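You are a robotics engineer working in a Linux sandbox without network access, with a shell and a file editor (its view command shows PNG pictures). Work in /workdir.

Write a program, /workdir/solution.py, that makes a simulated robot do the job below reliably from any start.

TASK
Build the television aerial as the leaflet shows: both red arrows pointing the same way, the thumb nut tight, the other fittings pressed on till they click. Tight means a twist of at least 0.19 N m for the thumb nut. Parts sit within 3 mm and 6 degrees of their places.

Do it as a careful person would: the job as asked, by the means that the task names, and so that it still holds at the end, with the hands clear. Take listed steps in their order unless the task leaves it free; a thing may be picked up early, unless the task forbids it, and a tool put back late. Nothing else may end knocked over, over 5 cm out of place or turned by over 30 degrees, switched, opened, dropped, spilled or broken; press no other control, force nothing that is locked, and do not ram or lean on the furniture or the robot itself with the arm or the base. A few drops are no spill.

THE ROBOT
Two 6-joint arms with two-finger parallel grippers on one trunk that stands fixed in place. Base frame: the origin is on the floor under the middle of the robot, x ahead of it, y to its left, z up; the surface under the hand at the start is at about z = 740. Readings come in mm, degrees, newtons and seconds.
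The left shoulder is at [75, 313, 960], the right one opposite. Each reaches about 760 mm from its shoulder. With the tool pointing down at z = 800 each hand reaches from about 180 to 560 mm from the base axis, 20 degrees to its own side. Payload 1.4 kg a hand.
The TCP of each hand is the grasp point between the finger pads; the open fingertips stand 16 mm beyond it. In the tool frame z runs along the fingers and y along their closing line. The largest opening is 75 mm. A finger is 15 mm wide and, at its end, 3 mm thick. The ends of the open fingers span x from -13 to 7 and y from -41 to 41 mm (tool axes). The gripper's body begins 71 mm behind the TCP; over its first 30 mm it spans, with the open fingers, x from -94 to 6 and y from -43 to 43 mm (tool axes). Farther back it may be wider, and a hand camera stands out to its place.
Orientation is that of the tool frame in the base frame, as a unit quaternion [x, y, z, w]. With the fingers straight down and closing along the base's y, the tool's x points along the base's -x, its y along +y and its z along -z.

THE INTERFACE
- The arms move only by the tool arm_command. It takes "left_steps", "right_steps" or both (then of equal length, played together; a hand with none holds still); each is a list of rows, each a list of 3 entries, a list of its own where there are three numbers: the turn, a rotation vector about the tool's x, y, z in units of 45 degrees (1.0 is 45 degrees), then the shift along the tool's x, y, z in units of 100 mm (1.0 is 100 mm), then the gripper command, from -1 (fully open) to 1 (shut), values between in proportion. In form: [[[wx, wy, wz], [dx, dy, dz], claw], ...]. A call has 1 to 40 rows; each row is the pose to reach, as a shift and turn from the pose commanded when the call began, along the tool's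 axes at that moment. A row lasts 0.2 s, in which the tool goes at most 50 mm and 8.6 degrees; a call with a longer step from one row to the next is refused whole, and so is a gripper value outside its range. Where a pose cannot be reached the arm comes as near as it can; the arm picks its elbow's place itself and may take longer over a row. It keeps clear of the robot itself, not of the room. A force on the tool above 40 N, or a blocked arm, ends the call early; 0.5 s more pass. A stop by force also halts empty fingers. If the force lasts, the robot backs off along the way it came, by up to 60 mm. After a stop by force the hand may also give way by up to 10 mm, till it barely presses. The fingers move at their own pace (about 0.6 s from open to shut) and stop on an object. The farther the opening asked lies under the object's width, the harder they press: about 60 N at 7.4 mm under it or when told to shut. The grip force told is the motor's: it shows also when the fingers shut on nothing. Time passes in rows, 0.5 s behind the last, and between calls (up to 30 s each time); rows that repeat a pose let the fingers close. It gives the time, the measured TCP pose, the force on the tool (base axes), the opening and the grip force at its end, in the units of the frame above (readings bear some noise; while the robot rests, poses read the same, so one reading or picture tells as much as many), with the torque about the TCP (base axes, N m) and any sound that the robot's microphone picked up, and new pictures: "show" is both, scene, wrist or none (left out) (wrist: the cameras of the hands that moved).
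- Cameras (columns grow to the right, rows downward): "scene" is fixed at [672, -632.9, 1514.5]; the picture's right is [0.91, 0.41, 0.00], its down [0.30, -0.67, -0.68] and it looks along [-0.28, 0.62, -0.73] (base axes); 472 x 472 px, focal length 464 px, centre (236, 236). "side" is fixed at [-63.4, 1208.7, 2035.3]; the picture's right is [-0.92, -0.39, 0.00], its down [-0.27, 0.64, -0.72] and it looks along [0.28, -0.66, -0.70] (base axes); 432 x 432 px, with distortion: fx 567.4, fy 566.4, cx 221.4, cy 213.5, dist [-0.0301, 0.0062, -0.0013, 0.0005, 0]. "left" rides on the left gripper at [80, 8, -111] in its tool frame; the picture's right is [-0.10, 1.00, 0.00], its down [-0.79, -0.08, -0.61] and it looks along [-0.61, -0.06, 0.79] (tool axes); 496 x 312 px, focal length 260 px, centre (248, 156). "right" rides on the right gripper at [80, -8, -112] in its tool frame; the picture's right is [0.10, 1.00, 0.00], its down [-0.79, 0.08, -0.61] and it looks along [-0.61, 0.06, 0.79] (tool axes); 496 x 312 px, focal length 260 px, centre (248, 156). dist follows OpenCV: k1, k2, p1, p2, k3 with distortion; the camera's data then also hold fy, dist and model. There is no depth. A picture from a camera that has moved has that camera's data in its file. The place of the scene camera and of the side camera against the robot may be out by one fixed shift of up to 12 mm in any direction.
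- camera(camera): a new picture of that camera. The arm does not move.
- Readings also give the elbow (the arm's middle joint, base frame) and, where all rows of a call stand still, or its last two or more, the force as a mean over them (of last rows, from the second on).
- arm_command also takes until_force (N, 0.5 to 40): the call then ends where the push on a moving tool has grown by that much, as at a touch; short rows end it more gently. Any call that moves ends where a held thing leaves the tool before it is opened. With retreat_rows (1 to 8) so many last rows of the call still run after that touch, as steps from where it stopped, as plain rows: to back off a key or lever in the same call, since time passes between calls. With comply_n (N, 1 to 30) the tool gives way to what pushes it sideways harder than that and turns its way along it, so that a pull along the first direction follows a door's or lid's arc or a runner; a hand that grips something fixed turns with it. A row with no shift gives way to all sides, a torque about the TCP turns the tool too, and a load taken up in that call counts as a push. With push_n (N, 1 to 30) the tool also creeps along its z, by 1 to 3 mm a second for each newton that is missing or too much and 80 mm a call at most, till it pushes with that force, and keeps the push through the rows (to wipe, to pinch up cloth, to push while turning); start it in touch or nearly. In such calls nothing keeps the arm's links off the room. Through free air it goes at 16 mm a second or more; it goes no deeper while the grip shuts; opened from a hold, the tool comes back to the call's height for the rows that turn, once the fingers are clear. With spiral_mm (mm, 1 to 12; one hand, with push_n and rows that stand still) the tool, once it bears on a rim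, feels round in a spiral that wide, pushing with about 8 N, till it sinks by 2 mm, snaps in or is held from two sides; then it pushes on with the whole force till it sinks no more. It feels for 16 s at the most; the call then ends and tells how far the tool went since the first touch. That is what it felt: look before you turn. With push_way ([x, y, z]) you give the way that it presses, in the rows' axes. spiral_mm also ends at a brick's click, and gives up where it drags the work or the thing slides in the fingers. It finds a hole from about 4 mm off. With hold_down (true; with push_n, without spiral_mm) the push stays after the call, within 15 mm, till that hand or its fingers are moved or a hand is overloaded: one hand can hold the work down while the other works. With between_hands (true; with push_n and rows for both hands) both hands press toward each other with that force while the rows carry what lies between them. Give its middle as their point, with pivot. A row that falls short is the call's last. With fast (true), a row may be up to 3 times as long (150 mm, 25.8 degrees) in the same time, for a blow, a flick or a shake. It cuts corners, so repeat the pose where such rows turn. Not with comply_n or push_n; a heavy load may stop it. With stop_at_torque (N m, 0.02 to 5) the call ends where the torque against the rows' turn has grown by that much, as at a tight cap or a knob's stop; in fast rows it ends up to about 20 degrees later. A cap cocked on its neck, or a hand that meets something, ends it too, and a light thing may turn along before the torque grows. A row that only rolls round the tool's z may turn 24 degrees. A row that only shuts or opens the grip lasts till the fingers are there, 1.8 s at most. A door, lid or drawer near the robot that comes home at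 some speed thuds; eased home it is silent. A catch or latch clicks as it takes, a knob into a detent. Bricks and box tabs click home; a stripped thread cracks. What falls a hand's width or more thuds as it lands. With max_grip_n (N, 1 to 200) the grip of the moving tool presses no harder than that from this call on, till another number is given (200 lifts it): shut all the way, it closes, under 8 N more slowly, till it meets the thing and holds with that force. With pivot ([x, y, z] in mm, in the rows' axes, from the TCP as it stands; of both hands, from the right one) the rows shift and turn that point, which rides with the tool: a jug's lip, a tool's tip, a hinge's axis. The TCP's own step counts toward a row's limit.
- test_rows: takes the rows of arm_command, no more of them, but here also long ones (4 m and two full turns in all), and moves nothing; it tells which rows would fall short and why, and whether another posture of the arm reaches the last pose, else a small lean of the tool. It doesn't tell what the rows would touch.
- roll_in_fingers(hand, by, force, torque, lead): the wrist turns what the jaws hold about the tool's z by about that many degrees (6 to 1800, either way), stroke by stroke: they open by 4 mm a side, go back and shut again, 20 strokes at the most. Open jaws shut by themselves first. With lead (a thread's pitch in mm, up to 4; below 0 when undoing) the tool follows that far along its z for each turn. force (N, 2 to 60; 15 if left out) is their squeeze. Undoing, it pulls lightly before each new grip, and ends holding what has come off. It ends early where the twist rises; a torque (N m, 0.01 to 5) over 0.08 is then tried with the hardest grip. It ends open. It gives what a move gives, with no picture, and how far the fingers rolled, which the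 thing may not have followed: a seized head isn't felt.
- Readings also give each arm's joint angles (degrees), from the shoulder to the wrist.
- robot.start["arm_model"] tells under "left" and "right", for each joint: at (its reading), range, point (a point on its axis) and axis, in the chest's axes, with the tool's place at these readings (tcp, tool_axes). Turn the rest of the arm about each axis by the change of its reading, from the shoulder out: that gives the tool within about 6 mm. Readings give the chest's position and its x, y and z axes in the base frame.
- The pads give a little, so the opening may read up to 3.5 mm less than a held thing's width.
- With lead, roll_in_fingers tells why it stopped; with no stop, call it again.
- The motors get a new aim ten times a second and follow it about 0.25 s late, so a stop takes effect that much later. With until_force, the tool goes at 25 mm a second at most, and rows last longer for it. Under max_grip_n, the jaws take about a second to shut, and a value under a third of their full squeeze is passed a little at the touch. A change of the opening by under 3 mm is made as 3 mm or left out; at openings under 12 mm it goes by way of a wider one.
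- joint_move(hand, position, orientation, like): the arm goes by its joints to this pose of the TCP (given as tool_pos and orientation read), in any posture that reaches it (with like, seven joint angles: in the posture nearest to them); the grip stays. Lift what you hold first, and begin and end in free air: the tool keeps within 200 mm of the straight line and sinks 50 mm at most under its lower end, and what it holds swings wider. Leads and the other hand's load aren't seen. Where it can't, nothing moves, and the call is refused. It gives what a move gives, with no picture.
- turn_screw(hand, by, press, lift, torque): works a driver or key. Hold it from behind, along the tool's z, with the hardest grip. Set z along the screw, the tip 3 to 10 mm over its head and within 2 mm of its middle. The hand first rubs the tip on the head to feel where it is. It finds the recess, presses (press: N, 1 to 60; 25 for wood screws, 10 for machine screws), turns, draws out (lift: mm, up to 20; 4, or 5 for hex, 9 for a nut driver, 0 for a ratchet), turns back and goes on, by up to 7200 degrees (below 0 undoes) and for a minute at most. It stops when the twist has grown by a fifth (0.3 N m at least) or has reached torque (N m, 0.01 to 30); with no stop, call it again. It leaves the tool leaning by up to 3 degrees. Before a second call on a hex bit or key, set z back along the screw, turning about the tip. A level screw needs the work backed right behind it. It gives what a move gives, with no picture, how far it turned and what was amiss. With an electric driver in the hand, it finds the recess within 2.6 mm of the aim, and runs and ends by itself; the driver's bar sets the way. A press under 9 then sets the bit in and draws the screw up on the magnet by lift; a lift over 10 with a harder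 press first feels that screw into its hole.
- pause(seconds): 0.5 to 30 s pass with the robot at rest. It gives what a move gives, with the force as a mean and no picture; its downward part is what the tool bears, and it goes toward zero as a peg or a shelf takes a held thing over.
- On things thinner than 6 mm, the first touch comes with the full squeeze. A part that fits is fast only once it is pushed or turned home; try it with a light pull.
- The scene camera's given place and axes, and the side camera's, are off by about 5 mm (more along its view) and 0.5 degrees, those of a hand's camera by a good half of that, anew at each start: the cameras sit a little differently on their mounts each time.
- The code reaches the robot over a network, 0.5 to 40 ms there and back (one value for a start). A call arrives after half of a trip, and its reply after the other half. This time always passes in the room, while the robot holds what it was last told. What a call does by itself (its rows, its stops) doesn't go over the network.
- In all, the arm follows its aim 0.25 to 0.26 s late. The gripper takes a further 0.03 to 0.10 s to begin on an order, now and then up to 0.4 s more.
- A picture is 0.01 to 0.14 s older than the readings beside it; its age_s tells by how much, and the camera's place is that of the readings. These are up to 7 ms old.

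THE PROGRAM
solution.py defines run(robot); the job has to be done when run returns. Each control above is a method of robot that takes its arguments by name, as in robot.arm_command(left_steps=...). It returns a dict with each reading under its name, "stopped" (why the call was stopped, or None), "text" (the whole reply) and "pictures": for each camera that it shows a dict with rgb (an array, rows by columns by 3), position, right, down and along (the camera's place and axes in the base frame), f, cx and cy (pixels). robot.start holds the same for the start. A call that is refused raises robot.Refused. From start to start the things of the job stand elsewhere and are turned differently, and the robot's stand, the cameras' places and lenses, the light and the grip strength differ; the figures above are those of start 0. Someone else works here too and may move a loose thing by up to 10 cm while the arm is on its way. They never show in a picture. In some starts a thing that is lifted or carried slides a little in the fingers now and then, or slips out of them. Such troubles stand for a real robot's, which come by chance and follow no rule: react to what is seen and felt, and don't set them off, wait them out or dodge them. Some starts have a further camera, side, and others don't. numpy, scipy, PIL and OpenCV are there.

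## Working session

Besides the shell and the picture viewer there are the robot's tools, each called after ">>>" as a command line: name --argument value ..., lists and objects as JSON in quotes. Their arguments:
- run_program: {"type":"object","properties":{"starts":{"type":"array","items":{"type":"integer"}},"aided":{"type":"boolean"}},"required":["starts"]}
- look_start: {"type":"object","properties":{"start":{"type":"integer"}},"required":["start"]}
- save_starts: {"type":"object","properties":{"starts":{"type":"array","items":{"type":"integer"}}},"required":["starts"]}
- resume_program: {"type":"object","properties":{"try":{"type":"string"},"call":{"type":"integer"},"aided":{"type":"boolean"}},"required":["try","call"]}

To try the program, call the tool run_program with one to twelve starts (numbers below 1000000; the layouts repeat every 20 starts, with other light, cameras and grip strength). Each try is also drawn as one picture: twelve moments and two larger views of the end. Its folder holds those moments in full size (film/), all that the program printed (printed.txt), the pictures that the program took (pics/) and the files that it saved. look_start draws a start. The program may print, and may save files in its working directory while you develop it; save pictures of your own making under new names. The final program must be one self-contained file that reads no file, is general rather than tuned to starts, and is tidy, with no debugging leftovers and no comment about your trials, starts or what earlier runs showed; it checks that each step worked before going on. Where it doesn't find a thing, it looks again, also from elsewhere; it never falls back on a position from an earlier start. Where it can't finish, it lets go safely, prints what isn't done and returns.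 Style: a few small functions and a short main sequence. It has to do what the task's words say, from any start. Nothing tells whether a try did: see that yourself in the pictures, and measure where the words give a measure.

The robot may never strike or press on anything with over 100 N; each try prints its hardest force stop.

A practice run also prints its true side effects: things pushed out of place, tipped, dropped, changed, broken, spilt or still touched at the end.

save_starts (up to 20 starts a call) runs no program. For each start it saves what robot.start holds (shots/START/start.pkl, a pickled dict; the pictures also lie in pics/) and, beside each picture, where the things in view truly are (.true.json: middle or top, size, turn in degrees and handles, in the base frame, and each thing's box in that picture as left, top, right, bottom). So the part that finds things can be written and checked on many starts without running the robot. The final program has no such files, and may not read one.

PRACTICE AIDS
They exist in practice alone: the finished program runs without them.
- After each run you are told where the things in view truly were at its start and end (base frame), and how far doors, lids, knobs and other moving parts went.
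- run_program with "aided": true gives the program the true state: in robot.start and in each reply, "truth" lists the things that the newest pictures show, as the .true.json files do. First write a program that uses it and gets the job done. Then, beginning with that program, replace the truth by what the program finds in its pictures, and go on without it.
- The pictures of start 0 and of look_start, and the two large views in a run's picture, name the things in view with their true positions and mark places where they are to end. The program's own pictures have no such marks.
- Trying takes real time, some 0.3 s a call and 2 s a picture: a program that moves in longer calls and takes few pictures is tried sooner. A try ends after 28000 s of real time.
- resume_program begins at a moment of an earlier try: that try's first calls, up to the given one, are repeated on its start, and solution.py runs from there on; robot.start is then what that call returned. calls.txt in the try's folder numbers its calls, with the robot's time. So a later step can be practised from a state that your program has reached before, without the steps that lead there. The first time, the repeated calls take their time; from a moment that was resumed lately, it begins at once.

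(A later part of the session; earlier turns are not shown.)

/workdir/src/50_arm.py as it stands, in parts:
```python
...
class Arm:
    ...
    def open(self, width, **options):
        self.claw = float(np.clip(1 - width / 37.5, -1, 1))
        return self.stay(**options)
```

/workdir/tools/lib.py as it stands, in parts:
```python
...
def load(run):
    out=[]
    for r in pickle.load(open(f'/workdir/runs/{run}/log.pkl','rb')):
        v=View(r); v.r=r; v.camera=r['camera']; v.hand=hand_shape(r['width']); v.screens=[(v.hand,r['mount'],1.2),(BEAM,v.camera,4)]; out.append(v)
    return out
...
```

```bash
cd /workdir && cat src/60_world.py src/70_moves.py src/80_hands.py
```

```text
# ---------------------------------------------------------------- where things are

PLAY = .13
BEAM = Shape().box(400, 880, 780, 852, x=-47, see=0)
TRUNK = as_boxes(np.array([cuboid((-100, -448, 775), (162, 448, 859)), cuboid((-100, -85, 850), (110, 85, 1500))]))
BENCH = Shape().box(1000, 2400, TABLE - 50, TABLE, x=600, see=0)


class World:
    """A Kalman filter over the arms' joint errors, the cameras' mounts and the poses of the parts."""

    def __init__(self, robot):
        self.robot, self.parts = robot, make_kit()
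        self.arms = [Arm(robot, hand, 33 * k) for k, hand in enumerate(SIDE)]
        for k, part in enumerate(self.parts.values()):
            part.state = 66 + 6 * k
        self.P = np.zeros((66 + 6 * len(self.parts),) * 2)
        for arm in self.arms:
            k = slice(arm.state, arm.state + 33)
            self.P[k, k] = np.diag(np.r_[[PLAY] * 6, 1, 1, 1, 3, 3, 3.5, .4 * SAG + .02, [.25] * 6, [15] * 3,
                                         3, 3, 4, np.radians([.3] * 3)] ** 2)
            usual = inverse(arm.hand, pointing((350, 250 * SIDE[arm.hand], 820)))
            self.correct(self.swing(arm, usual, arm.frames(usual)[6])[:3], np.eye(3) / 5 ** 2, np.zeros(3))

    def reset(self, k, covariance):
        self.P[k:k + 6] = self.P[:, k:k + 6] = 0
        self.P[k:k + 6, k:k + 6] = covariance

    def loosen(self, part, covariance):
        self.P[part.state:part.state + 6, part.state:part.state + 6] += covariance

    def put(self, part, pose, covariance, holder=None):
        part.pose, part.holder = pose, holder
        self.reset(part.state, covariance)

    def known(self):
        return [part for part in self.parts.values() if part.pose is not None]

    def where(self, thing):
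        if isinstance(thing, Arm):
            return thing.tool
        return self.where(thing.holder) @ thing.pose if thing.holder else thing.pose

    def group(self, root):
        """The parts that move with a part or an arm."""
        return [part for part in self.known() if root in part.lineage()]

    def boxes(self, parts, back=np.eye(4)):
        return np.concatenate([np.zeros((0, 8, 3))] + [apply(back @ self.where(part), part.shape.boxes) for part in parts])

    def swing(self, arm, read, pose):
        """How a pose that rides on a hand changes with the state."""
        J, back = np.zeros((6, len(self.P))), inv(pose)
        joints = np.transpose([adjoint(back @ F)[:, 3 + a] for F, a in zip(arm.frames(read + arm.error(read)), JOINT_AXES)])
        J[:, arm.state:arm.state + 24] = np.radians(np.tile(joints, 4)) * arm.causes(read).ravel()
        J[:3, arm.state + 24:arm.state + 27] = back[:3, :3]
        return J

    def sensitivity(self, viewer, part):
        """How a part's pose, as the viewer's camera sees it, changes with the state."""
        pose = self.where(part)
        J = -self.swing(viewer, viewer.read, pose)
        J[:, viewer.state + 27:viewer.state + 33] = -adjoint(inv(pose) @ viewer.tool @ viewer.mount)
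        for link in part.lineage():
            if isinstance(link, Arm):
                J += self.swing(link, link.read, pose)
            else:
                J[:, link.state:link.state + 6] = adjoint(inv(pose) @ self.where(link))
        return J

    def correct(self, J, H, g):
        """Takes in a measurement given by its information H and its pull g."""
        K = self.P @ J.T @ np.linalg.inv(np.eye(len(H)) + H @ J @ self.P @ J.T)
        self.P -= K @ H @ J @ self.P
        self.P = (self.P + self.P.T) / 2
        d = K @ g
        for arm in self.arms:
            errors, origin, mount = np.split(d[arm.state:arm.state + 33], [24, 27])
            arm.errors, arm.origin = arm.errors + errors.reshape(4, 6), arm.origin + origin
            arm.mount = arm.mount @ step(mount)
        for part in self.known():
            part.pose = part.pose @ step(d[part.state:part.state + 6])

    def age(self, arm):
        """An arm's play changes as it travels."""
        keep, k = np.exp(-arm.travel / 40), slice(arm.state, arm.state + 6)
        arm.errors[0], arm.travel = arm.errors[0] * keep, 0.0
        self.P[k] *= keep
        self.P[:, k] *= keep
        self.P[k, k] += np.eye(6) * PLAY ** 2 * (1 - keep ** 2)

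    def obstacles(self, arm, without=()):
        bodies = [BENCH.boxes, BEAM.boxes]
        for other in self.arms:
            if other is not arm:
                hand = np.array([cuboid(B.min(0), B.max(0)) for B in self.hand(other)])
                bodies.append(self.bodies(other, other.q, hand))
        loose = [part for part in self.known() if not set(part.lineage()) & {*self.arms, *without}]
        return as_boxes(np.concatenate(bodies + [self.boxes(loose)]))

    def bodies(self, arm, q, hand=None):
        frames = arm.frames(q)
        hand = self.hand(arm) if hand is None else hand
        return np.r_[apply(frames[6], hand), [apply(frames[3], WRIST), apply(frames[2], FOREARM)]]

    def room(self, arm, q, hand, boxes):
        """The least gap between an arm in a posture and the things round it, the robot itself included."""
        F = chain(arm.hand, q - arm.error(q))
        own = as_boxes(np.array([apply(F[0], POST), apply(F[1], UPPER_ARM)]))
        own = [np.concatenate(pair) for pair in zip(own, TRUNK)]
        return min(separation(self.bodies(arm, q, hand), boxes), 3 * separation(apply(F[6], hand[:10]), own) + 6)

    def hand(self, arm):
        return np.r_[hand_bodies(arm.width), self.boxes(self.group(arm), inv(arm.tool))]

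    # ------------------------------------------------------------ seeing

    def picture(self, arm):
        pictures = arm.reply.pop('pictures', None) or {}
        if arm.hand not in pictures:
            pictures = self.robot.camera(camera=arm.hand)['pictures']
        view = View(pictures[arm.hand])
        view.arm, view.hand = arm, hand_shape(arm.width)
        for each in self.arms:
            self.age(each)
        return self.refresh(view)

    def refresh(self, view):
        """Works out anew where the camera is and what stands in its way."""
        arm = view.arm
        view.camera = arm.tool @ arm.mount
        view.screens = [(view.hand, arm.mount, 1.2), (BEAM, view.camera, 4)]
        view.screens += [(part.shape, inv(self.where(part)) @ view.camera, .5) for part in self.known()]
        return view

    def measure(self, view, shape, C0, J, slack=1.0):
        """Fits a shape that is expected at C0. Gives the fit's quality, its size and its correction."""
        S = J @ self.P @ J.T * slack ** 2 + spread(.15, .15, .15, .1, .1, .1)
        points, normals, _ = view.outline(shape, C0)
        if len(points) < 15:
            return 0, 0, None
        G = view.jacobian(C0, points, normals)
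        doubt, start = np.sqrt(((G @ S) * G).sum(1).mean()), C0
        if doubt > 2:
            axis, rolls = unit(apply(C0, points).mean(0)), np.arange(-8, 9, 2) if doubt > 6 else [0]
            start = max((view.slide(shape, turn(axis, roll) @ C0, 3 * doubt) for roll in rolls), key=lambda s: s[0])[1]
        prior = np.linalg.inv(S * 2)
        C, H, quality, n = view.fit(shape, C0, prior, (7, 4, 3, 2) if doubt > 2 else (4, 2.5, 2), start)
        floor = np.linalg.inv(np.eye(6) + H @ (spread(.15, .15, .15, .1, .1, .1) + spread(0, 0, .3, 0, 0, 0, about=inv(frame(C[:3, :3])))))
        view.fitted = C
        return quality, n, (J, floor @ H, floor @ (H + prior) @ gap(C0, C))

    def track(self, view, part, least=.5, slack=1.0):
        """Corrects the state by what a picture shows of a part; None if too little of it is in view."""
        pose = self.where(part)
        quality, n, correction = self.measure(view, part.shape, inv(view.camera) @ pose,
                                              self.sensitivity(view.arm, part), slack)
        if n < 15:
            return None
        if quality > least:
            self.correct(*correction)
            self.refresh(view)
        return quality

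    def find_mount(self, view):
        """The fingers in the picture tell how the camera sits on the hand."""
        arm, J = view.arm, np.zeros((6, len(self.P)))
        J[:, arm.state + 27:arm.state + 33] = -adjoint(arm.mount)
        prior = np.linalg.inv(J @ self.P @ J.T * 2 + spread(.2, .2, .2, .1, .1, .1))
        screens, view.screens = view.screens, []
        C, H, quality, n = view.fit(view.hand, inv(arm.mount), prior, (12, 8, 5, 3, 2))
        if quality > .4:
            floor = np.linalg.inv(np.eye(6) + H @ spread(.3, .3, .3, .15, .15, .15))
            self.correct(J, floor @ H, floor @ (H + prior) @ gap(inv(arm.mount), C))
        self.refresh(view)
        return quality


# ---------------------------------------------------------------- getting about

def lifted(arm, q, z):
    """A posture with the tool raised to a height, and drawn in as far as that needs."""
    G = arm.frames(q)[6]
    G[2, 3] = max(G[2, 3], z)
    inward = unit((shoulder(arm.hand) - G[:3, 3]) * [1, 1, 0])
    Q = arm.solve(np.array([shift(inward * d) @ G for d in range(0, 200, 10)]))
    return np.clip(Q[np.argmax((Q[:, 2] > 35) & (Q[:, 3] < 95))], LOW + 3 + arm.errors[1], HIGH - 3 + arm.errors[1])


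def rest(hand):
    return inverse(hand, pointing((270, 420 * SIDE[hand], 1000), 25 * SIDE[hand], 10))


def route(world, arm, goal):
    """Postures that lead to the goal posture with room to spare."""
    boxes, hand, start = world.obstacles(arm), world.hand(arm), arm.q
    ends = [world.room(arm, q, hand, boxes) for q in (start, goal)]

    def margin(path, enough):
        steps = [np.linspace(a, b, int(norm((b - a) * [8, 8, 6, 4, 3, 3]) / 14) + 2)[1:] for a, b in zip(path, path[1:])]
        postures, worst = np.concatenate(steps), FAR
        for k in np.random.default_rng(0).permutation(len(postures)):
            need = min(24, ends[0] - 1 + 1.5 * k, ends[1] - 1 + 1.5 * (len(postures) - 1 - k))
            room = world.room(arm, postures[k], hand, boxes)
            worst = min(worst, room - need, 100 * (room - min(*ends, 6) + 1.5))
            if worst < enough:
                break
        return worst

    heights = [forward(arm.hand, q)[2, 3] for q in (start, goal)]
    paths = [[start, goal]]
    for z in sorted([min(heights) + 30, *(max(heights) + np.array([0, 35, 70, 110, 160, 220]))]):
        up, down = lifted(arm, start, z), lifted(arm, goal, z)
        paths += [[start, up, goal], [start, down, goal], [start, up, down, goal]]
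    paths += [[start, path[1], rest(arm.hand), path[2], goal] for path in paths[3::3]]
    best, chosen = -25, None
    for path in paths:
        value = margin(path, best)
        if value > best:
            best, chosen = value, path
        if best >= 0:
            break
    if chosen is None:
        raise Trouble('no free way for the %s arm' % arm.hand)
    return [q for k, q in enumerate(chosen) if k == 0 or np.abs(q - chosen[k - 1]).max() > .3 or k == len(chosen) - 1]


def travel(world, arm, goal, **options):
    """Takes an arm through free air to a posture or a tool pose."""
    q = arm.solve(goal) if goal.ndim == 2 else goal
    if not arm.sweep(route(world, arm, q), **options):
        raise Trouble('the %s arm was stopped on its way' % arm.hand)


def effort(arm, Q):
    return norm((Q - arm.q) * [1, 1, .7, .5, .5, .4])


def viewpoint(world, arm, point, distance, unlike=(), room=18):
    """A posture whose camera has a clear view of a point, from another direction than those given."""
    sight = unit(np.array([-.33, 0, .94]))
    poses = np.array([pointing((0, 0, 0), yaw, pitch) for yaw in range(-180, 180, 15) for pitch in (-20, -5, 10, 25, 40)])
    spans = np.repeat([1, 1.2, 1.5, 2], len(poses))
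    poses = np.tile(poses, (4, 1, 1))
    ways = poses[:, :3, :3] @ sight
    poses[:, :3, 3] = point - ways * distance * spans[:, None] - poses[:, :3, :3] @ arm.mount[:3, 3]
    Q = arm.solve(poses)
    cost = effort(arm, Q) + 200 * spans + 40 * np.abs(ways[:, 2] + .88)
    for other in unlike:
        cost += 200 * np.exp(-(norm(ways - other) / .45) ** 2)
    boxes, hand = world.obstacles(arm), world.hand(arm)
    tall = [(BEAM, np.eye(4))] + [(p.shape, inv(world.where(p))) for p in world.known()
                                  if arm not in p.lineage() and norm(world.where(p)[:2, 3] - point[:2]) > 20]
    for k in np.argsort(cost):
        eye = apply(poses[k], arm.mount[:3, 3])
        if arm.leeway(Q[k]) > 7 and world.room(arm, Q[k], hand, boxes) > room and not any(
                hidden(S.solids, apply(M, eye), apply(M, [point - 30 * ways[k]]), 10)[0] for S, M in tall):
            return Q[k], ways[k]
    return None, None


def look_at(world, arm, point, distance=170, unlike=None, room=18):
    """Takes a picture of a point; its direction is added to the list `unlike`."""
    q, way = viewpoint(world, arm, np.asarray(point, float), distance, unlike or (), room)
    if q is None:
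        return None
    travel(world, arm, q, show=True)
    if unlike is not None:
        unlike.append(way)
    return world.picture(arm)


# ---------------------------------------------------------------- taking and placing

BACK_OFF = 45


def strain(arm, Q):
    """A price for postures near the joints' limits."""
    spare = arm.leeway(Q)
    return np.where(spare < 6, np.inf, np.maximum(0, 25 - spare) * 2 + np.maximum(0, 60 - Q[..., 2]) / 2)


class Plan:
    """How an arm is to take a part and where it is to leave it."""

    def __init__(self, arm, way, target, opening, cost):
        self.arm, (self.grip, self.width, _, self.firm) = arm, way
        self.target, self.opening, self.cost = target, opening, cost


def fitting(world, arm, part, way, pose, boxes, rise):
    """The room that the hand has at a part in some pose, and the opening that suits; None if it has none."""
    grip, width = way[:2]
    G = pose @ grip
    Q = arm.solve(np.array([G, G @ shift(0, 0, -BACK_OFF), shift(0, 0, rise) @ G]))
    if arm.leeway(Q).min() < 5:
        return None
    own = as_boxes(apply(inv(grip), part.shape.boxes))
    for opening in (width + 16, width + 10, width + 6):
        hand = hand_bodies(opening)
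        tips = np.r_[hand, apply(shift(0, 0, -12), hand[[0, 3]])]
        room = min(world.room(arm, q, tips, boxes) for q in Q[:2])
        if room > .5 and separation(hand[[1, 2, 4, 5, 6, 7, 8, 9]], own) > 1 and world.room(arm, Q[2], hand, boxes) > .5:
            return min(room, 2 + world.room(arm, Q[0], hand[[1, 2, 4, 5, 6, 7, 8, 9, 9, 9]], boxes) / 3), opening
    return None


def plan_move(world, arm, part, targets, ways=None, pose=None, rise=25):
    """The best way for an arm to take a part and to leave it in one of the target poses."""
    ways, pose = part.ways if ways is None else ways, part.pose if pose is None else pose
    boxes, held = world.obstacles(arm, [part]), np.array([way[0] for way in ways])
    here, there = arm.solve(pose @ held), arm.solve(np.array(targets)[:, None] @ held)
    cost = np.array([way[2] for way in ways]) + strain(arm, here) + strain(arm, there) + np.abs(there - here).max(-1) / 12
    checked, best = {}, None
    for n, k in enumerate(np.argsort(cost, None)):
        t, g = divmod(k, len(ways))
        if cost[t, g] > (best.cost if best else 1e6) or len(checked) > 400:
            break
        if g not in checked:
            checked[g] = fitting(world, arm, part, ways[g], pose, boxes, rise)
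        if checked[g]:
            checked[t, g] = fitting(world, arm, part, ways[g], targets[t], boxes, rise)
        if checked[g] and checked[t, g]:
            total = cost[t, g] + sum(3 * max(0, 8 - room) + ways[g][1] + 16 - opening for room, opening in (checked[g], checked[t, g]))
            if best is None or total < best.cost:
                best = Plan(arm, ways[g], targets[t], (checked[g][1], checked[t, g][1]), total)
    return best


def take_hold(world, arm, part, plan):
    """Books a part as held, centred between the fingers and square to them."""
    pose = inv(arm.tool) @ part.pose
    pad = apply(plan.grip, PAD)
    seen = apply(pose, pad)
    pose = shift(seen * [1, 0, 1]) @ aligning(pose[:3, :3] @ plan.grip[:3, 1], Y) @ shift(-seen) @ pose
    world.put(part, pose, spread(1, .3, 1, 1, 1.5, 1, about=inv(pose) @ shift(PAD)), arm)
    arm.load = part


def let_go(world, arm, opening, pose=None):
    part, arm.load = arm.load, None
    world.put(part, world.where(part) if pose is None else pose, spread(1, 1, 1, 1, 1, 1))
    arm.open(opening)
```

```bash
cd /workdir && cat exp/common.py exp/t3.py exp/e7.py exp/e9.py tools/lib.py
```

```text
import pickle
NAMES={'aerial foot':'foot','aerial boom':'boom','aerial mast':'mast','dipole lid':'lid','gain knob':'knob','loop dipole':'dipole','reflector grid':'reflector','thick washer':'washer','thumb nut':'nut'}
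def truths(reply):
    out={}
    for t in reply.get('truth') or []:
        n=NAMES.get(t['name'])
        if 'director' in t['name']: n={v:k for k,v in ROD_LENGTHS.items()}[int(round(t['size'][1]))]
        if n: out[n]=t
    return out
def truth_pose(n,t):
    M=shift(*t['centre'][:2],t['foot_top_z'][0])@turn(Z,t['yaw'])
    if n=='boom': M=M@shift(-3,0,0)
    return M
LOG=[]
def keep(view,tag,**k):
    a=view.arm
    LOG.append(dict(rgb=view.rgb,f=view.f,cx=view.centre[0]+.5,cy=view.centre[1]+.5,hand=a.hand,read=a.read.copy(),q=a.q.copy(),mount=a.mount.copy(),camera=view.camera.copy(),width=a.width,tag=tag,truth=truths(a.reply),t=a.reply['t'],**k))
def dump(): pickle.dump(LOG,open('log.pkl','wb'))
np.set_printoptions(precision=2,suppress=True,linewidth=170)
def aided_start(robot,views=6):
    w=World(robot); th=truths(robot.start)
    for a in w.arms:
        v=w.picture(a); print('mount',w.find_mount(v))
    for n,t in th.items(): w.put(w.parts[n],truth_pose(n,t),spread(.4,.4,.2,.05,.05,.4) if n=='foot' else spread(1.5,1.5,.3,.3,.3,1))
    foot=w.parts['foot']
    for a in w.arms:
        travel(w,a,rest(a.hand))
    for a in w.arms:
        dirs=[]
        for k in range(views):
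            v=look_at(w,a,foot.pose[:3,3]+[0,0,30],260 if k<2 else 200,dirs,room=35 if k<2 else 20)
            if k<3: w.find_mount(v)
            q=w.track(v,foot); keep(v,'foot',quality=q)
        print(a.hand,q,a.errors[1],a.origin)
        travel(w,a,rest(a.hand))
    return w,th
CALLS=[]
_call=Arm.call
def _logged(self,rows,show=None,**o):
    r=_call(self,rows,show,**o); h=self.hand
    CALLS.append(dict(hand=h,cmd=inverse(h,self.command),read=self.read.copy(),F=np.array(r[h+'_ft_force']),T=np.array(r[h+'_torque']),t=r['t'],n=len(rows),o=o,stopped=r['stopped'],way=self.way.copy(),width=self.width,joints=r.get(h+'_joint angles'),text=[l for l in r['text'].split('\n') if not l.startswith(('t:','left_','right_','chest','truth'))]))
    return r
Arm.call=_logged
def dump(): pickle.dump(LOG,open('log.pkl','wb')); pickle.dump(CALLS,open('calls.pkl','wb'))
import glob
def save(w,tag='',**more):
    t=max(a.reply['t'] for a in w.arms)
    ref=lambda v:('@arm',v.hand) if isinstance(v,Arm) else ('@part',v.name) if isinstance(v,Part) else v
    S=dict(P=w.P,more=more,tag=tag,arms=[{k:ref(v) for k,v in vars(a).items() if k not in('robot','reply')} for a in w.arms],
           parts={n:{k:ref(v) for k,v in vars(p).items() if k not in('shape','ways','turns','middle')} for n,p in w.parts.items()},
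           world={k:v for k,v in vars(w).items() if k not in('robot','arms','parts','P','views')})
    pickle.dump(S,open('state_%.1f.pkl'%t,'wb')); print('SAVED',tag,'%.1f'%t)
def restore(robot):
    fs=sorted(glob.glob('/workdir/runs/*/state_%.1f.pkl'%robot.start['t']))
    if not fs: return None
    S=pickle.load(open(fs[-1],'rb')); w=World(robot); w.P=S['P']; print('RESTORED',fs[-1],S['tag'])
    A={a.hand:a for a in w.arms}
    un=lambda v:(A if v[0]=='@arm' else w.parts)[v[1]] if isinstance(v,tuple) and len(v)==2 and isinstance(v[0],str) and v[0][:1]=='@' else v
    for a,d in zip(w.arms,S['arms']): vars(a).update({k:un(v) for k,v in d.items()})
    for n,d in S['parts'].items(): vars(w.parts[n]).update({k:un(v) for k,v in d.items()})
    vars(w).update(S['world']); w.more=S['more']
    return w
def extra(r,h):
    skip=('t:','left_','right_','chest','left joints','right joints','truth')
    return [l for l in r['text'].split('\n') if l and not l.startswith(skip)]
def tr(a,n):
    t=truths(a.reply).get(n); return t and '%s(%d %d %d y%d t%d z%d-%d)'%(n,*t['centre'],t['yaw'],t['tilt'],*t['foot_top_z'])
def snap(w,a,*parts,tag='',least=.45):
    v=w.picture(a); qs=[w.track(v,p,least) for p in parts]; keep(v,tag,poses={p.name:w.where(p) for p in w.known()}); print(' seen',tag,[q and round(float(q),2) for q in qs]); return v
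D=np.array([1,1,1,57.3,57.3,57.3])
def pick(w,part,plan):
    a=plan.arm; a.claw=1-min(75,plan.opening[0])/37.5
    travel(w,a,part.pose@plan.grip@shift(0,0,-BACK_OFF),show=True); snap(w,a,part,tag='pre')
    a.line(part.pose@plan.grip@shift(0,0,-16),show=True); snap(w,a,part,tag='at')
    a.line(part.pose@plan.grip,4,free=False)
    a.claw=1; r=a.stay(); print(' closed',part.name,a.width,a.force,gap(part.pose@plan.grip,a.tool)*D); take_hold(w,a,part,plan)
    a.line(shift(0,0,30)@a.tool,8,show=True); snap(w,a,part,tag='held'); print(' inhand',gap(inv(plan.grip),part.pose)*D,a.width,w.where(part)[:3,3],tr(a,part.name))
def seat_of(w,part):
    now=w.where(part); S=min(w.where(part.base)@part.seat@part.turns,key=lambda M:apart(M,now)[1])
    return S@turn(Z,yaw_of(inv(S)@now)) if len(part.turns)>2 else S
def wobble(a,Gof,z,amp,n=24):
    legs=[(3,Gof(shift(0,0,z)))]
    for j in range(n):
        A=amp*min(.25+j/12,1,(n-j)/5); d=np.array([np.cos(j*.8),np.sin(j*.8),0])
        legs.append((1,Gof(shift(A*d+z*Z)@turn(np.cross(Z,d),A*.4))))
    a.glide(*legs,(2,Gof(shift(0,0,z))),free=False)
def enter(w,part,plan,also=()):
    a=plan.arm; base=part.base; d=part.depth; top=d+(14 if part.name=='boom' else 0)
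    travel(w,a,shift(0,0,top+20)@plan.target@inv(part.pose),show=True); snap(w,a,*also,base,part,tag='hover')
    a.line(seat_of(w,part)@shift(0,0,top+5)@inv(part.pose),6,show=True); snap(w,a,*also,base,part,tag='near')
    S=seat_of(w,part); Gof=lambda M:S@M@inv(part.pose); e=lambda:gap(S,w.where(part))*D
    a.line(Gof(shift(0,0,top+3)),2); print(' above',e())
    a.line(Gof(shift(0,0,d-4)),1.2,free=False); print(' down',e(),a.force,a.sounds)
    for amp in (3,6,6):
        if e()[2]<d-2: break
        wobble(a,Gof,d-4,amp); print(' wob',amp,e(),a.force,a.sounds)
    a.line(Gof(shift(0,0,-3)),2,free=False,show=True); print(' low',e(),a.force,a.sounds,tr(a,part.name),tr(a,base.name))
    return S
def push(w,part,S,Fs):
    a=part.holder
    for F in Fs:
        a.bear(-F*Z,w.where(part)[:3,3]); print(' F',F,gap(S,w.where(part))*D,a.force,a.sounds)
        if a.sounds: break
    a.sounds.clear(); a.relax(show=True); print(' rest',gap(S,w.where(part))*D,tr(a,part.name),tr(a,part.base.name),tr(a,'foot'))
def release(w,part,plan,S):
    a=plan.arm; a.load=None; w.put(part,inv(w.where(part.base))@S,spread(.4,.4,.7,.5,.5,1),part.base); a.open(plan.opening[1]); a.line(a.tool@shift(0,0,-BACK_OFF),10,show=True)
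    snap(w,a,part.base,part,tag='left'); print(' sits',gap(inv(w.where(part.base))@S,part.pose)*D,tr(a,part.name),a.sounds)
def best_plan(w,part,targets,arms=None,**k):
    P=[p for p in (plan_move(w,a,part,targets,**k) for a in arms or w.arms) if p]; p=min(P,key=lambda p:p.cost)
    print('plan',part.name,p.arm.hand,round(p.cost),p.opening,p.arm.solve(part.pose@p.grip).round(),p.arm.solve(p.target@p.grip).round()); return p
def seats(w,part): return w.where(part.base)@part.seat@part.turns
def fit_on(w,name,Fs=(4,6,8,10,13,16,20,24),also=(),targets=None):
    part=w.parts[name]; plan=best_plan(w,part,seats(w,part) if targets is None else targets)
    for a in w.arms:
        if a is not plan.arm and np.abs(a.q-rest(a.hand)).max()>3: travel(w,a,rest(a.hand))
    pick(w,part,plan); S=enter(w,part,plan,also); push(w,part,S,Fs); release(w,part,plan,S); save(w,name)
def run(robot):
    try:
        w=restore(robot); L,R=w.arms; K=w.parts; nut=K['nut']; a=R; S=w.more['S']; grip=inv(nut.pose)
        z=gap(S,w.where(nut))[2]+1; yaw=0
        G=lambda z,yaw:S@shift(0,0,z)@turn(Z,yaw)@grip
        ys=[y for y in range(40,-300,-2) if abs(a.solve(G(z,y))[5])<106 and y>-230]; y0,y1=ys[0],ys[-1]; print(y0,y1,min(leeway(a.solve(G(z,y))) for y in ys))
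        tz=lambda:a.reply['right_torque'][2]
        for k in range(16):
            n=int((yaw-y1)/8)+1
            ok=a.follow(a.solve(np.array([G(z-(3 if k<2 else 1),y) for y in np.linspace(yaw,y1,n+1)])),free=False,stop_at_torque=.12,show=True,max_grip_n=15)
            P=gap(S,a.tool@inv(grip))*D; P=inv(S)@a.tool@inv(grip)
            print(k,a.reply['t'],ok,P[:3,3],round(yaw_of(P)),tz(),a.force,a.width,a.sounds,tr(a,'nut'),tr(a,'foot'),CALLS[-2]['text'] if not ok else '',CALLS[-2]['T'] if not ok else '')
            z=(truths(a.reply)['nut']['foot_top_z'][0]-874.6) if 'nut' in truths(a.reply) else z
            if not ok: break
            a.relax(); a.open(35); a.follow(a.solve(np.array([G(z,y) for y in np.r_[np.linspace(y1,y0,28),y0]]))); yaw=y0
            a.claw=1; a.stay(max_grip_n=15)
        a.relax(); save(w,'snug',S=S,grip=grip)
    finally: dump()
def run(robot):
    try:
        w=restore(robot)
        for n in ('reflector','lid','red','orange','green','purple','white'): fit_on(w,n,(6,8,10,13,16,20))
    finally: dump()
import glob as _g
exec(''.join(open(f).read() for f in sorted(_g.glob('/workdir/src/[1-8]*.py')))+open('/workdir/exp/common.py').read())
def load(run):
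    out=[]
    for r in pickle.load(open(f'/workdir/runs/{run}/log.pkl','rb')):
        v=View(r); v.r=r; v.camera=r['camera']; v.hand=hand_shape(r['width']); v.screens=[(v.hand,r['mount'],1.2),(BEAM,v.camera,4)]; out.append(v)
    return out
def draw(v,items,scale=3,g=1.6,box=None):
    im=cv2.resize(np.ascontiguousarray(v.rgb[:,:,::-1]),None,fx=scale,fy=scale,interpolation=cv2.INTER_CUBIC); im=(255*(im/255.)**(1/g)).astype(np.uint8)
    for shape,C,*col in items:
        P=v.outline(shape,C,2.)[0]
        for u in (v.pixels(apply(C,P))+.5)*scale-.5: cv2.circle(im,tuple(int(round(a)) for a in u),0,col[0] if col else (0,255,255),-1)
    if box is not None:
        (u,w),(a,b)=box; im=cv2.getRectSubPix(im,(a,b),(float(round((u+.5)*scale))+.5*((a+1)%2),float(round((w+.5)*scale))+.5*((b+1)%2)))
    return np.ascontiguousarray(im[::-1,::-1])
def sheet(ims,c,out='/workdir/v/a.png'):
    H=max(i.shape[0] for i in ims); W=max(i.shape[1] for i in ims); o=np.zeros((H*-(-len(ims)//c),W*c,3),np.uint8)
    for k,i in enumerate(ims): o[k//c*H:k//c*H+i.shape[0],k%c*W:k%c*W+i.shape[1]]=i
    cv2.imwrite(out,o)
def start_truth(s):
    import json; th={}
    for f in _g.glob(f'/workdir/shots/{s%20}/pics/*.true.json'): th.update(truths({'truth':json.load(open(f))['things']}))
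    return th
def calibrate(build,theta,obs,sig=1.5,iters=10,spans=(4,2),fixed=()):
    names=[k for k in theta if k not in fixed]; t0=dict(theta)
    for it in range(iters):
        cache={}; n=len(names); A=np.eye(n)/sig**2; b=-np.array([theta[k]-t0[k] for k in names])/sig**2; gs=[]; rs=[]
        for o in obs:
            arg=o.get('arg')
            if arg not in cache: cache[arg]=[build(theta,arg)]+[build({**theta,k:theta[k]+.02},arg) for k in names]
            S=cache[arg]; v=o['view']; C=o['C']; P,nn,tr=v.outline(S[0],C); e,t=v.sampled
            if len(P)<10: continue
            span=max(spans[1],spans[0]-it*(spans[0]-spans[1])/max(1,iters-3))
            off,w=v.edges(v.pixels(apply(C,P)),nn,round(span)+1); sg=span*.3
            k=w*np.exp(-.5*(off/sg)**2); tot=k.sum(1); wt=tot/(tot+.15); r=(k*off).sum(1)/(tot+1e-9)
            J=v.jacobian(C,P,nn); Jt=np.array([((s.edges[e,:3]+t[:,None]*(s.edges[e,3:6]-s.edges[e,:3])-P)*J[:,:3]).sum(1)/.02 for s in S[1:]]).T
            W=wt/.5*tr**2; g=dict(H=o['prior']+J.T@(J*W[:,None]),b=-o['prior']@gap(o['C0'],C)+J.T@(W*r),B=J.T@(Jt*W[:,None]),o=o); gs.append(g)
            A+=Jt.T@(Jt*W[:,None]); b+=Jt.T@(W*r); rs.append((np.sqrt((wt*r*r).sum()/wt.sum()),(w*np.exp(-.5*(off/.7)**2)).max(1).mean())); o['q']=rs[-1]
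        for g in gs: K=np.linalg.solve(g['H'],g['B']); A-=g['B'].T@K; b-=K.T@g['b']
        d=np.linalg.solve(A,b)*1.3
        for k,x in zip(names,d): theta[k]+=x
        for g in gs: g['o']['C']=g['o']['C']@step(np.linalg.solve(g['H'],g['b']-g['B']@d))
    print(len(rs),'rms,quality',np.mean(rs,0).round(2),' '.join(f'{k}={theta[k]:.2f}±{s:.2f}' for k,s in zip(names,np.sqrt(np.diag(np.linalg.inv(A))))))
    print('  mean shift',np.mean([gap(o['C0'],o['C'])*[1,1,1,57,57,57] for o in obs],0),'sd',np.std([gap(o['C0'],o['C'])*[1,1,1,57,57,57] for o in obs],0))
    return theta
class Fake:
    def __init__(s,t=0,start=3):
        s.start=pickle.load(open(f'/workdir/shots/{start%20}/start.pkl','rb')); s.start['t']=t
```

```bash
cd /workdir && cat tools/tab.py && python tools/tab.py && ls shots shots/3 shots/3/pics && python -c "
import json;d=json.load(open('shots/8/pics/000_left.true.json'));print(json.dumps(d)[:2500])"
```

```text
import json,glob,pickle,sys
rows={}
for s in range(20):
    th={}
    for f in glob.glob(f'shots/{s}/pics/*.true.json'):
        for t in json.load(open(f))['things']:
            th[t['name']+(str(int(t['size'][1])) if 'rod' in t['name'] else '')]=t
    d=pickle.load(open(f'shots/{s}/start.pkl','rb'))
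    print('start',s,list(d['pictures'])[3:],d['left_tool_pos'],d['right_tool_pos'],d['pictures']['scene']['position'],d['pictures']['scene']['f'], d['pictures']['left']['f'],d['pictures']['left']['rgb'].shape,d['pictures']['scene']['rgb'].shape)
    for k in sorted(th):
        t=th[k]
        rows.setdefault(k,[]).append(f"{s}:({t['centre'][0]:.0f},{t['centre'][1]:.0f},{t['centre'][2]:.0f}) y{t['yaw']:.0f}"+(f" T{t['tilt']}" if t['tilt'] else ''))
for k in rows: print(k,' | '.join(rows[k]))
start 0 ['side'] [234.0, 496.5, 964.8] [284.4, -428.2, 962.4] [ 672.  -632.9 1514.5] 463.8 259.5 (312, 496, 3) (472, 472, 3)
start 1 ['side'] [363.0, 296.8, 965.0] [271.0, -26.9, 965.7] [ 853.8 -431.6 1548.6] 478.9 259.5 (312, 496, 3) (472, 472, 3)
start 2 ['side'] [358.1, 267.7, 965.9] [270.3, -28.1, 986.8] [ 914.  -714.2 1763.5] 648.4 259.5 (312, 496, 3) (472, 472, 3)
start 3 ['side'] [295.4, 154.9, 1014.6] [258.1, -82.9, 1005.9] [ 764.4 -990.5 1550. ] 648.4 259.5 (312, 496, 3) (472, 472, 3)
start 4 ['side'] [325.7, 331.0, 966.1] [305.8, -381.9, 963.4] [ 686.4 -639.8 1373.2] 508.7 259.5 (312, 496, 3) (472, 472, 3)
start 5 ['side'] [329.3, 217.5, 965.3] [263.9, -66.9, 965.5] [ 596.5 -473.2 1675.2] 520.9 259.5 (312, 496, 3) (472, 472, 3)
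start 6 ['side'] [323.4, 329.9, 1031.0] [272.9, -12.3, 965.1] [ -51.2  812.6 1377.7] 464.2 259.5 (312, 496, 3) (472, 472, 3)
start 7 ['side'] [324.8, 223.7, 965.0] [275.4, -441.4, 963.4] [  727.9 -1022.8  1740.7] 639.8 259.5 (312, 496, 3) (472, 472, 3)
start 8 ['side'] [297.9, 257.2, 1003.6] [299.5, -394.0, 962.9] [ 113.8  750.5 1466.5] 524.7 259.5 (312, 496, 3) (472, 472, 3)
start 9 ['side'] [316.6, 233.9, 965.6] [269.5, -47.2, 965.2] [ 770.6 -595.6 1512.8] 485.3 259.5 (312, 496, 3) (472, 472, 3)
start 10 ['side'] [338.5, 207.8, 967.1] [322.2, -88.8, 965.3] [-438.2 -730.9 2244.1] 648.4 259.5 (312, 496, 3) (472, 472, 3)
start 11 ['side'] [280.3, 277.7, 965.5] [299.0, -399.4, 963.8] [-301.1 -675.5 1728.3] 647.5 259.5 (312, 496, 3) (472, 472, 3)
start 12 ['side'] [317.9, 231.7, 999.7] [269.8, -42.7, 965.4] [ -51.6 -412.1 1589.2] 395.7 259.5 (312, 496, 3) (472, 472, 3)
start 13 ['side'] [316.0, 109.0, 965.6] [297.6, -151.7, 965.8] [  705.2 -1170.8  1623.4] 648.4 259.5 (312, 496, 3) (472, 472, 3)
start 14 ['side'] [209.5, 513.8, 964.8] [270.3, -41.0, 991.8] [ 336.   706.1 1601.7] 516.7 259.5 (312, 496, 3) (472, 472, 3)
start 15 ['side'] [318.7, 231.1, 1002.0] [312.9, -114.9, 966.0] [  -7.7 -627.1 1919.9] 589.1 259.5 (312, 496, 3) (472, 472, 3)
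start 16 ['side'] [317.3, 235.7, 1029.8] [302.4, -388.2, 963.4] [  13.8  755.7 1444.6] 588.5 259.5 (312, 496, 3) (472, 472, 3)
start 17 ['side'] [261.1, 465.8, 1013.8] [302.2, -143.5, 965.8] [ 721.8 -943.7 1773. ] 648.4 259.5 (312, 496, 3) (472, 472, 3)
start 18 ['side'] [296.6, 151.1, 1006.9] [284.5, -426.9, 963.8] [ 126.2  718.8 1462.1] 500.4 259.5 (312, 496, 3) (472, 472, 3)
start 19 ['side'] [285.9, 171.2, 1030.3] [305.7, -132.3, 1006.8] [ 770.8 -601.7 1476.6] 488.2 259.5 (312, 496, 3) (472, 472, 3)
aerial boom 0:(320,57,749) y-90 | 1:(358,112,749) y-82 | 2:(321,117,749) y-91 | 3:(214,-3,749) y-93 | 4:(222,107,749) y-89 | 5:(267,8,749) y-87 | 6:(264,116,749) y-86 | 7:(321,-43,749) y-89 | 8:(209,40,749) y87 | 9:(223,26,749) y-94 | 10:(216,19,749) y-82 | 11:(339,58,749) y-86 | 12:(263,53,749) y-90 | 13:(304,-61,749) y-88 | 14:(328,63,749) y-82 | 15:(362,15,749) y-94 | 16:(308,110,749) y-86 | 17:(313,-39,749) y-91 | 18:(213,18,749) y-94 | 19:(203,-40,749) y-85
aerial foot 0:(468,-45,759) y-29 | 1:(505,102,759) y85 | 2:(509,52,759) y-76 | 3:(379,-1,759) y125 | 4:(387,46,759) y-133 | 5:(456,-41,759) y-52 | 6:(452,180,759) y176 | 7:(487,31,759) y67 | 8:(359,86,759) y57 | 9:(389,62,759) y48 | 10:(360,-71,759) y80 | 11:(476,138,759) y-88 | 12:(452,12,759) y57 | 13:(510,-6,759) y57 | 14:(493,110,759) y110 | 15:(563,53,759) y75 | 16:(503,110,759) y68 | 17:(478,-79,759) y-126 | 18:(380,-18,759) y-36 | 19:(377,52,759) y4
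aerial mast 0:(418,-199,815) y-92 | 1:(439,-143,815) y-90 | 2:(385,-140,815) y-91 | 3:(280,-248,815) y-90 | 4:(280,-148,815) y-90 | 5:(330,-248,815) y-90 | 6:(346,-139,815) y-91 | 7:(380,-298,815) y-90 | 8:(280,-198,815) y-90 | 9:(288,-243,815) y-89 | 10:(280,-248,815) y-90 | 11:(380,-198,815) y-90 | 12:(314,-192,815) y-91 | 13:(395,-345,815) y-89 | 14:(376,-200,815) y-91 | 15:(462,-241,815) y-90 | 16:(380,-148,815) y-90 | 17:(380,-298,815) y-90 | 18:(285,-250,815) y-92 | 19:(280,-298,815) y-90
dipole lid 0:(389,-318,754) y106 | 1:(449,-263,754) y0 | 2:(393,-260,754) y-1 | 3:(314,-319,754) y106 | 4:(322,-190,754) y177 | 5:(325,-322,754) y171 | 6:(376,-234,754) y-124 | 7:(397,-442,754) y10 | 8:(311,-267,754) y-135 | 9:(307,-386,754) y107 | 10:(316,-369,754) y-67 | 11:(390,-318,754) y0 | 12:(350,-311,754) y85 | 13:(407,-464,754) y1 | 14:(384,-320,754) y-1 | 15:(452,-349,754) y171 | 16:(372,-292,754) y-92 | 17:(353,-438,754) y-152 | 18:(316,-368,754) y140 | 19:(323,-377,754) y-178
director rod111 0:(595,420,751) y4 T73 | 1:(653,455,748) y-50 T90 | 2:(574,381,755) y166 T90 | 3:(464,325,760) y-6 | 4:(500,420,747) y14 T90 | 5:(540,338,755) y-5 T90 | 6:(535,502,751) y-27 T69 | 7:(611,360,747) y-141 T90 | 8:(469,405,751) y2 T68 | 9:(464,332,760) y-3 | 10:(491,377,748) y-20 T92 | 11:(651,437,747) y-45 T90 | 12:(506,390,755) y3 T90 | 13:(589,236,752) y0 T111 | 14:(574,447,755) y-58 T90 | 15:(616,280,755) y15 T90 | 16:(596,457,748) y42 T90 | 17:(578,292,760) y3 | 18:(443,339,760) y-3 | 19:(461,265,760) y-5
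director rod121 0:(438,376,760) y2 | 1:(489,456,760) y0 | 2:(443,426,760) y2 | 3:(338,338,760) y-6 | 4:(342,417,760) y-2 | 5:(396,323,760) y-5 | 6:(377,430,760) y1 | 7:(435,291,760) y-8 | 8:(315,352,760) y2 | 9:(425,353,755) y169 T90 | 10:(327,330,760) y-2 | 11:(430,386,760) y6 | 12:(361,382,760) y-3 | 13:(435,249,760) y0 | 14:(441,394,760) y-1 | 15:(488,323,760) y1 | 16:(433,438,760) y-2 | 17:(453,286,760) y3 | 18:(318,347,760) y-3 | 19:(337,253,755) y167 T90
director rod131 0:(312,370,760) y2 | 1:(363,456,760) y0 | 2:(317,422,760) y2 | 3:(213,352,760) y-6 | 4:(216,422,760) y-2 | 5:(232,367,747) y-3 T90 | 6:(251,427,760) y1 | 7:(289,334,753) y172 T125 | 8:(189,347,760) y2 | 9:(206,383,755) y44 T90 | 10:(201,335,760) y-2 | 11:(305,373,760) y6 | 12:(235,388,760) y-3 | 13:(309,250,760) y0 | 14:(315,396,760) y-1 | 15:(352,338,755) y11 T90 | 16:(307,441,760) y-2 | 17:(295,255,751) y173 T110 | 18:(192,354,760) y-3 | 19:(195,316,755) y179 T90
director rod141 0:(477,336,755) y4 T90 | 1:(531,456,760) y0 | 2:(480,442,755) y24 T90 | 3:(380,334,760) y-6 | 4:(374,401,755) y-6 T90 | 5:(438,320,760) y-5 | 6:(419,431,760) y1 | 7:(477,286,760) y-8 | 8:(357,353,760) y2 | 9:(380,337,760) y-3 | 10:(369,328,760) y-2 | 11:(472,390,760) y6 | 12:(403,379,760) y-3 | 13:(477,249,760) y0 | 14:(483,394,760) y-1 | 15:(516,379,755) y4 T90 | 16:(475,437,760) y-2 | 17:(495,288,760) y3 | 18:(360,344,760) y-3 | 19:(377,273,760) y-5
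director rod151 0:(354,372,760) y2 | 1:(405,456,760) y0 | 2:(359,423,760) y2 | 3:(257,300,755) y170 T90 | 4:(263,461,755) y173 T90 | 5:(313,331,760) y-5 | 6:(293,428,760) y1 | 7:(362,349,755) y178 T90 | 8:(231,349,760) y2 | 9:(255,343,760) y-3 | 10:(243,333,760) y-2 | 11:(346,377,760) y6 | 12:(277,386,760) y-3 | 13:(351,249,760) y0 | 14:(357,396,760) y-1 | 15:(404,321,760) y1 | 16:(349,440,760) y-2 | 17:(371,311,755) y6 T90 | 18:(234,352,760) y-3 | 19:(252,285,760) y-5
director rod161 0:(522,379,760) y2 | 1:(573,455,760) y0 | 2:(527,428,760) y2 | 3:(422,330,760) y-6 | 4:(426,413,760) y-2 | 5:(480,316,760) y-5 | 6:(461,432,760) y1 | 7:(519,280,760) y-8 | 8:(399,355,760) y2 | 9:(491,325,752) y-4 T117 | 10:(411,327,760) y-2 | 11:(514,395,760) y6 | 12:(445,377,760) y-3 | 13:(519,249,760) y0 | 14:(525,393,760) y-1 | 15:(646,400,751) y59 T112 | 16:(517,436,760) y-2 | 17:(548,253,755) y6 T90 | 18:(402,342,760) y-3 | 19:(419,269,760) y-5
director rod171 0:(396,374,760) y2 | 1:(449,437,755) y180 T90 | 2:(401,425,760) y2 | 3:(297,343,760) y-6 | 4:(306,474,755) y6 T90 | 5:(355,327,760) y-5 | 6:(335,429,760) y1 | 7:(394,297,760) y-8 | 8:(273,350,760) y2 | 9:(296,341,760) y-3 | 10:(285,332,760) y-2 | 11:(388,382,760) y6 | 12:(319,384,760) y-3 | 13:(393,249,760) y0 | 14:(399,395,760) y-1 | 15:(446,322,760) y1 | 16:(391,439,760) y-2 | 17:(411,284,760) y3 | 18:(276,349,760) y-3 | 19:(294,281,760) y-5
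gain knob 0:(351,-394,753) y-172 T32 | 1:(369,-130,756) y-44 | 2:(423,-345,748) y-151 | 3:(324,-226,756) y103 | 4:(208,-356,748) y-52 | 5:(254,-211,753) y-2 T33 | 6:(340,-351,752) y90 T90 | 7:(270,-463,752) y94 T90 | 8:(181,-364,752) y-156 T26 | 9:(197,-447,748) y7 | 10:(219,-321,756) y-83 | 11:(358,-370,756) y-152 | 12:(325,-374,756) y153 | 13:(306,-379,756) y133 | 14:(281,-392,753) y50 T33 | 15:(488,-404,756) y6 | 16:(296,-215,756) y-123 | 17:(308,-288,756) y116 | 18:(423,-256,756) y-92 | 19:(186,-267,753) y148 T34
loop dipole 0:(509,-283,760) y-2 | 1:(534,-223,760) y0 | 2:(479,-221,760) y-1 | 3:(375,-328,760) y0 | 4:(375,-228,760) y0 | 5:(420,-296,760) y165 | 6:(440,-221,760) y-1 | 7:(467,-420,760) y176 | 8:(375,-278,760) y0 | 9:(384,-322,760) y1 | 10:(375,-328,760) y0 | 11:(475,-278,760) y0 | 12:(407,-274,760) y-1 | 13:(490,-478,760) y17 | 14:(493,-271,760) y177 | 15:(557,-320,760) y0 | 16:(475,-228,760) y0 | 17:(475,-378,760) y0 | 18:(377,-333,760) y-2 | 19:(375,-378,760) y0
reflector grid 0:(589,-286,797) y-2 | 1:(614,-224,797) y0 | 2:(559,-222,797) y-1 | 3:(455,-328,797) y0 | 4:(455,-228,797) y0 | 5:(505,-328,797) y0 | 6:(520,-223,797) y-1 | 7:(555,-378,797) y0 | 8:(455,-278,797) y0 | 9:(464,-321,797) y1 | 10:(455,-328,797) y0 | 11:(555,-278,797) y0 | 12:(487,-276,797) y-1 | 13:(571,-421,797) y1 | 14:(550,-283,797) y-1 | 15:(637,-320,797) y0 | 16:(555,-228,797) y0 | 17:(555,-378,797) y0 | 18:(457,-335,797) y-2 | 19:(455,-378,797) y0
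thick washer 0:(374,-211,750) y-1 | 1:(379,-173,750) y90 | 2:(336,-275,750) y162 | 3:(220,-278,750) y90 | 4:(220,-178,750) y90 | 5:(334,-392,750) y133 | 6:(286,-168,750) y89 | 7:(345,-400,750) y76 | 8:(276,-338,750) y105 | 9:(315,-284,750) y101 | 10:(307,-312,750) y25 | 11:(378,-241,750) y108 | 12:(286,-279,750) y88 | 13:(379,-395,750) y71 | 14:(326,-308,750) y-56 | 15:(475,-289,750) y37 | 16:(426,-217,750) y-159 | 17:(421,-309,750) y-175 | 18:(235,-388,750) y91 | 19:(229,-344,750) y-172
thumb nut 0:(415,-264,755) y-33 | 1:(379,-233,755) y90 | 2:(369,-201,755) y-33 | 3:(220,-338,755) y90 | 4:(220,-238,755) y90 | 5:(270,-338,755) y90 | 6:(284,-228,755) y89 | 7:(409,-346,755) y-14 | 8:(220,-288,755) y90 | 9:(255,-306,755) y127 | 10:(221,-268,755) y36 | 11:(339,-324,755) y-76 | 12:(343,-248,755) y-1 | 13:(336,-436,755) y91 | 14:(428,-217,755) y-145 | 15:(402,-331,755) y90 | 16:(360,-235,755) y-55 | 17:(400,-360,755) y95 | 18:(222,-337,755) y88 | 19:(274,-373,755) y77
shots:
0
1
10
11
12
13
14
15
16
17
18
19
2
3
4
5
6
7
8
9

shots/3:
pics
start.pkl

shots/3/pics:
000_left.json
000_left.png
000_left.true.json
000_right.json
000_right.png
000_right.true.json
000_scene.json
000_scene.png
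000_scene.true.json
000_side.json
000_side.png
000_side.true.json
{"time_s": 0.0, "things": [{"name": "aerial foot", "centre": [359.0, 86.0, 759.0], "size": [204.0, 124.0, 39.0], "yaw": 57.0, "tilt": 0, "foot_top_z": [740.0, 779.0], "box": [59, 8, 215, 136]}, {"name": "aerial boom", "centre": [209.0, 40.0, 749.0], "size": [390.0, 22.0, 19.0], "yaw": 87.0, "tilt": 0, "foot_top_z": [740.0, 759.0]}, {"name": "thick washer", "centre": [276.0, -338.0, 750.0], "size": [25.0, 25.0, 5.0], "yaw": 105.0, "tilt": 0, "foot_top_z": [748.0, 753.0]}, {"name": "aerial mast", "centre": [280.0, -198.0, 815.0], "size": [25.0, 16.0, 134.0], "yaw": -90.0, "tilt": 0, "foot_top_z": [748.0, 881.0]}, {"name": "gain knob", "centre": [181.0, -364.0, 752.0], "size": [23.0, 23.0, 16.0], "yaw": -156.0, "tilt": 26, "foot_top_z": [739.0, 766.0]}, {"name": "thumb nut", "centre": [220.0, -288.0, 755.0], "size": [27.0, 27.0, 14.0], "yaw": 90.0, "tilt": 0, "foot_top_z": [748.0, 762.0]}, {"name": "reflector grid", "centre": [455.0, -278.0, 797.0], "size": [14.0, 214.0, 98.0], "yaw": 0.0, "tilt": 0, "foot_top_z": [748.0, 846.0], "box": [0, 143, 16, 159]}, {"name": "loop dipole", "centre": [375.0, -278.0, 760.0], "size": [36.0, 221.0, 24.0], "yaw": 0.0, "tilt": 0, "foot_top_z": [748.0, 772.0]}, {"name": "dipole lid", "centre": [311.0, -267.0, 754.0], "size": [36.0, 48.0, 13.0], "yaw": -135.0, "tilt": 0, "foot_top_z": [748.0, 761.0]}, {"name": "director rod", "centre": [273.0, 350.0, 760.0], "size": [14.0, 171.0, 24.0], "yaw": 2.0, "tilt": 0, "foot_top_z": [748.0, 772.0], "box": [262, 0, 344, 9]}, {"name": "director rod", "centre": [399.0, 355.0, 760.0], "size": [14.0, 161.0, 24.0], "yaw": 2.0, "tilt": 0, "foot_top_z": [748.0, 772.0], "box": [272, 87, 380, 104]}, {"name": "director rod", "centre": [231.0, 349.0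, 760.0], "size": [14.0, 151.0, 24.0], "yaw": 2.0, "tilt": 0, "foot_top_z": [748.0, 772.0]}, {"name": "director rod", "centre": [357.0, 353.0, 760.0], "size": [14.0, 141.0, 24.0], "yaw": 2.0, "tilt": 0, "foot_top_z": [748.0, 772.0], "box": [277, 59, 379, 77]}, {"name": "director rod", "centre": [189.0, 347.0, 760.0], "size": [14.0, 131.0, 24.0], "yaw": 2.0, "tilt": 0, "foot_top_z": [748.0, 772.0]}, {"name": "director rod", "centre": [315.0, 352.0, 760.0], "size": [14.0, 121.0, 24.0], "yaw": 2.0, "tilt": 0, "foot_top_z": [748.0, 772.0], "box": [284, 27, 377, 45]}, {"name": "director rod", "centre": [469.0, 405.0, 751.0], "size": [14.0, 111.0, 24.0], "yaw": 2.0, "tilt": 68, "foot_top_z": [740.0, 763.0], "box": [331, 122, 382, 137]}]}
```

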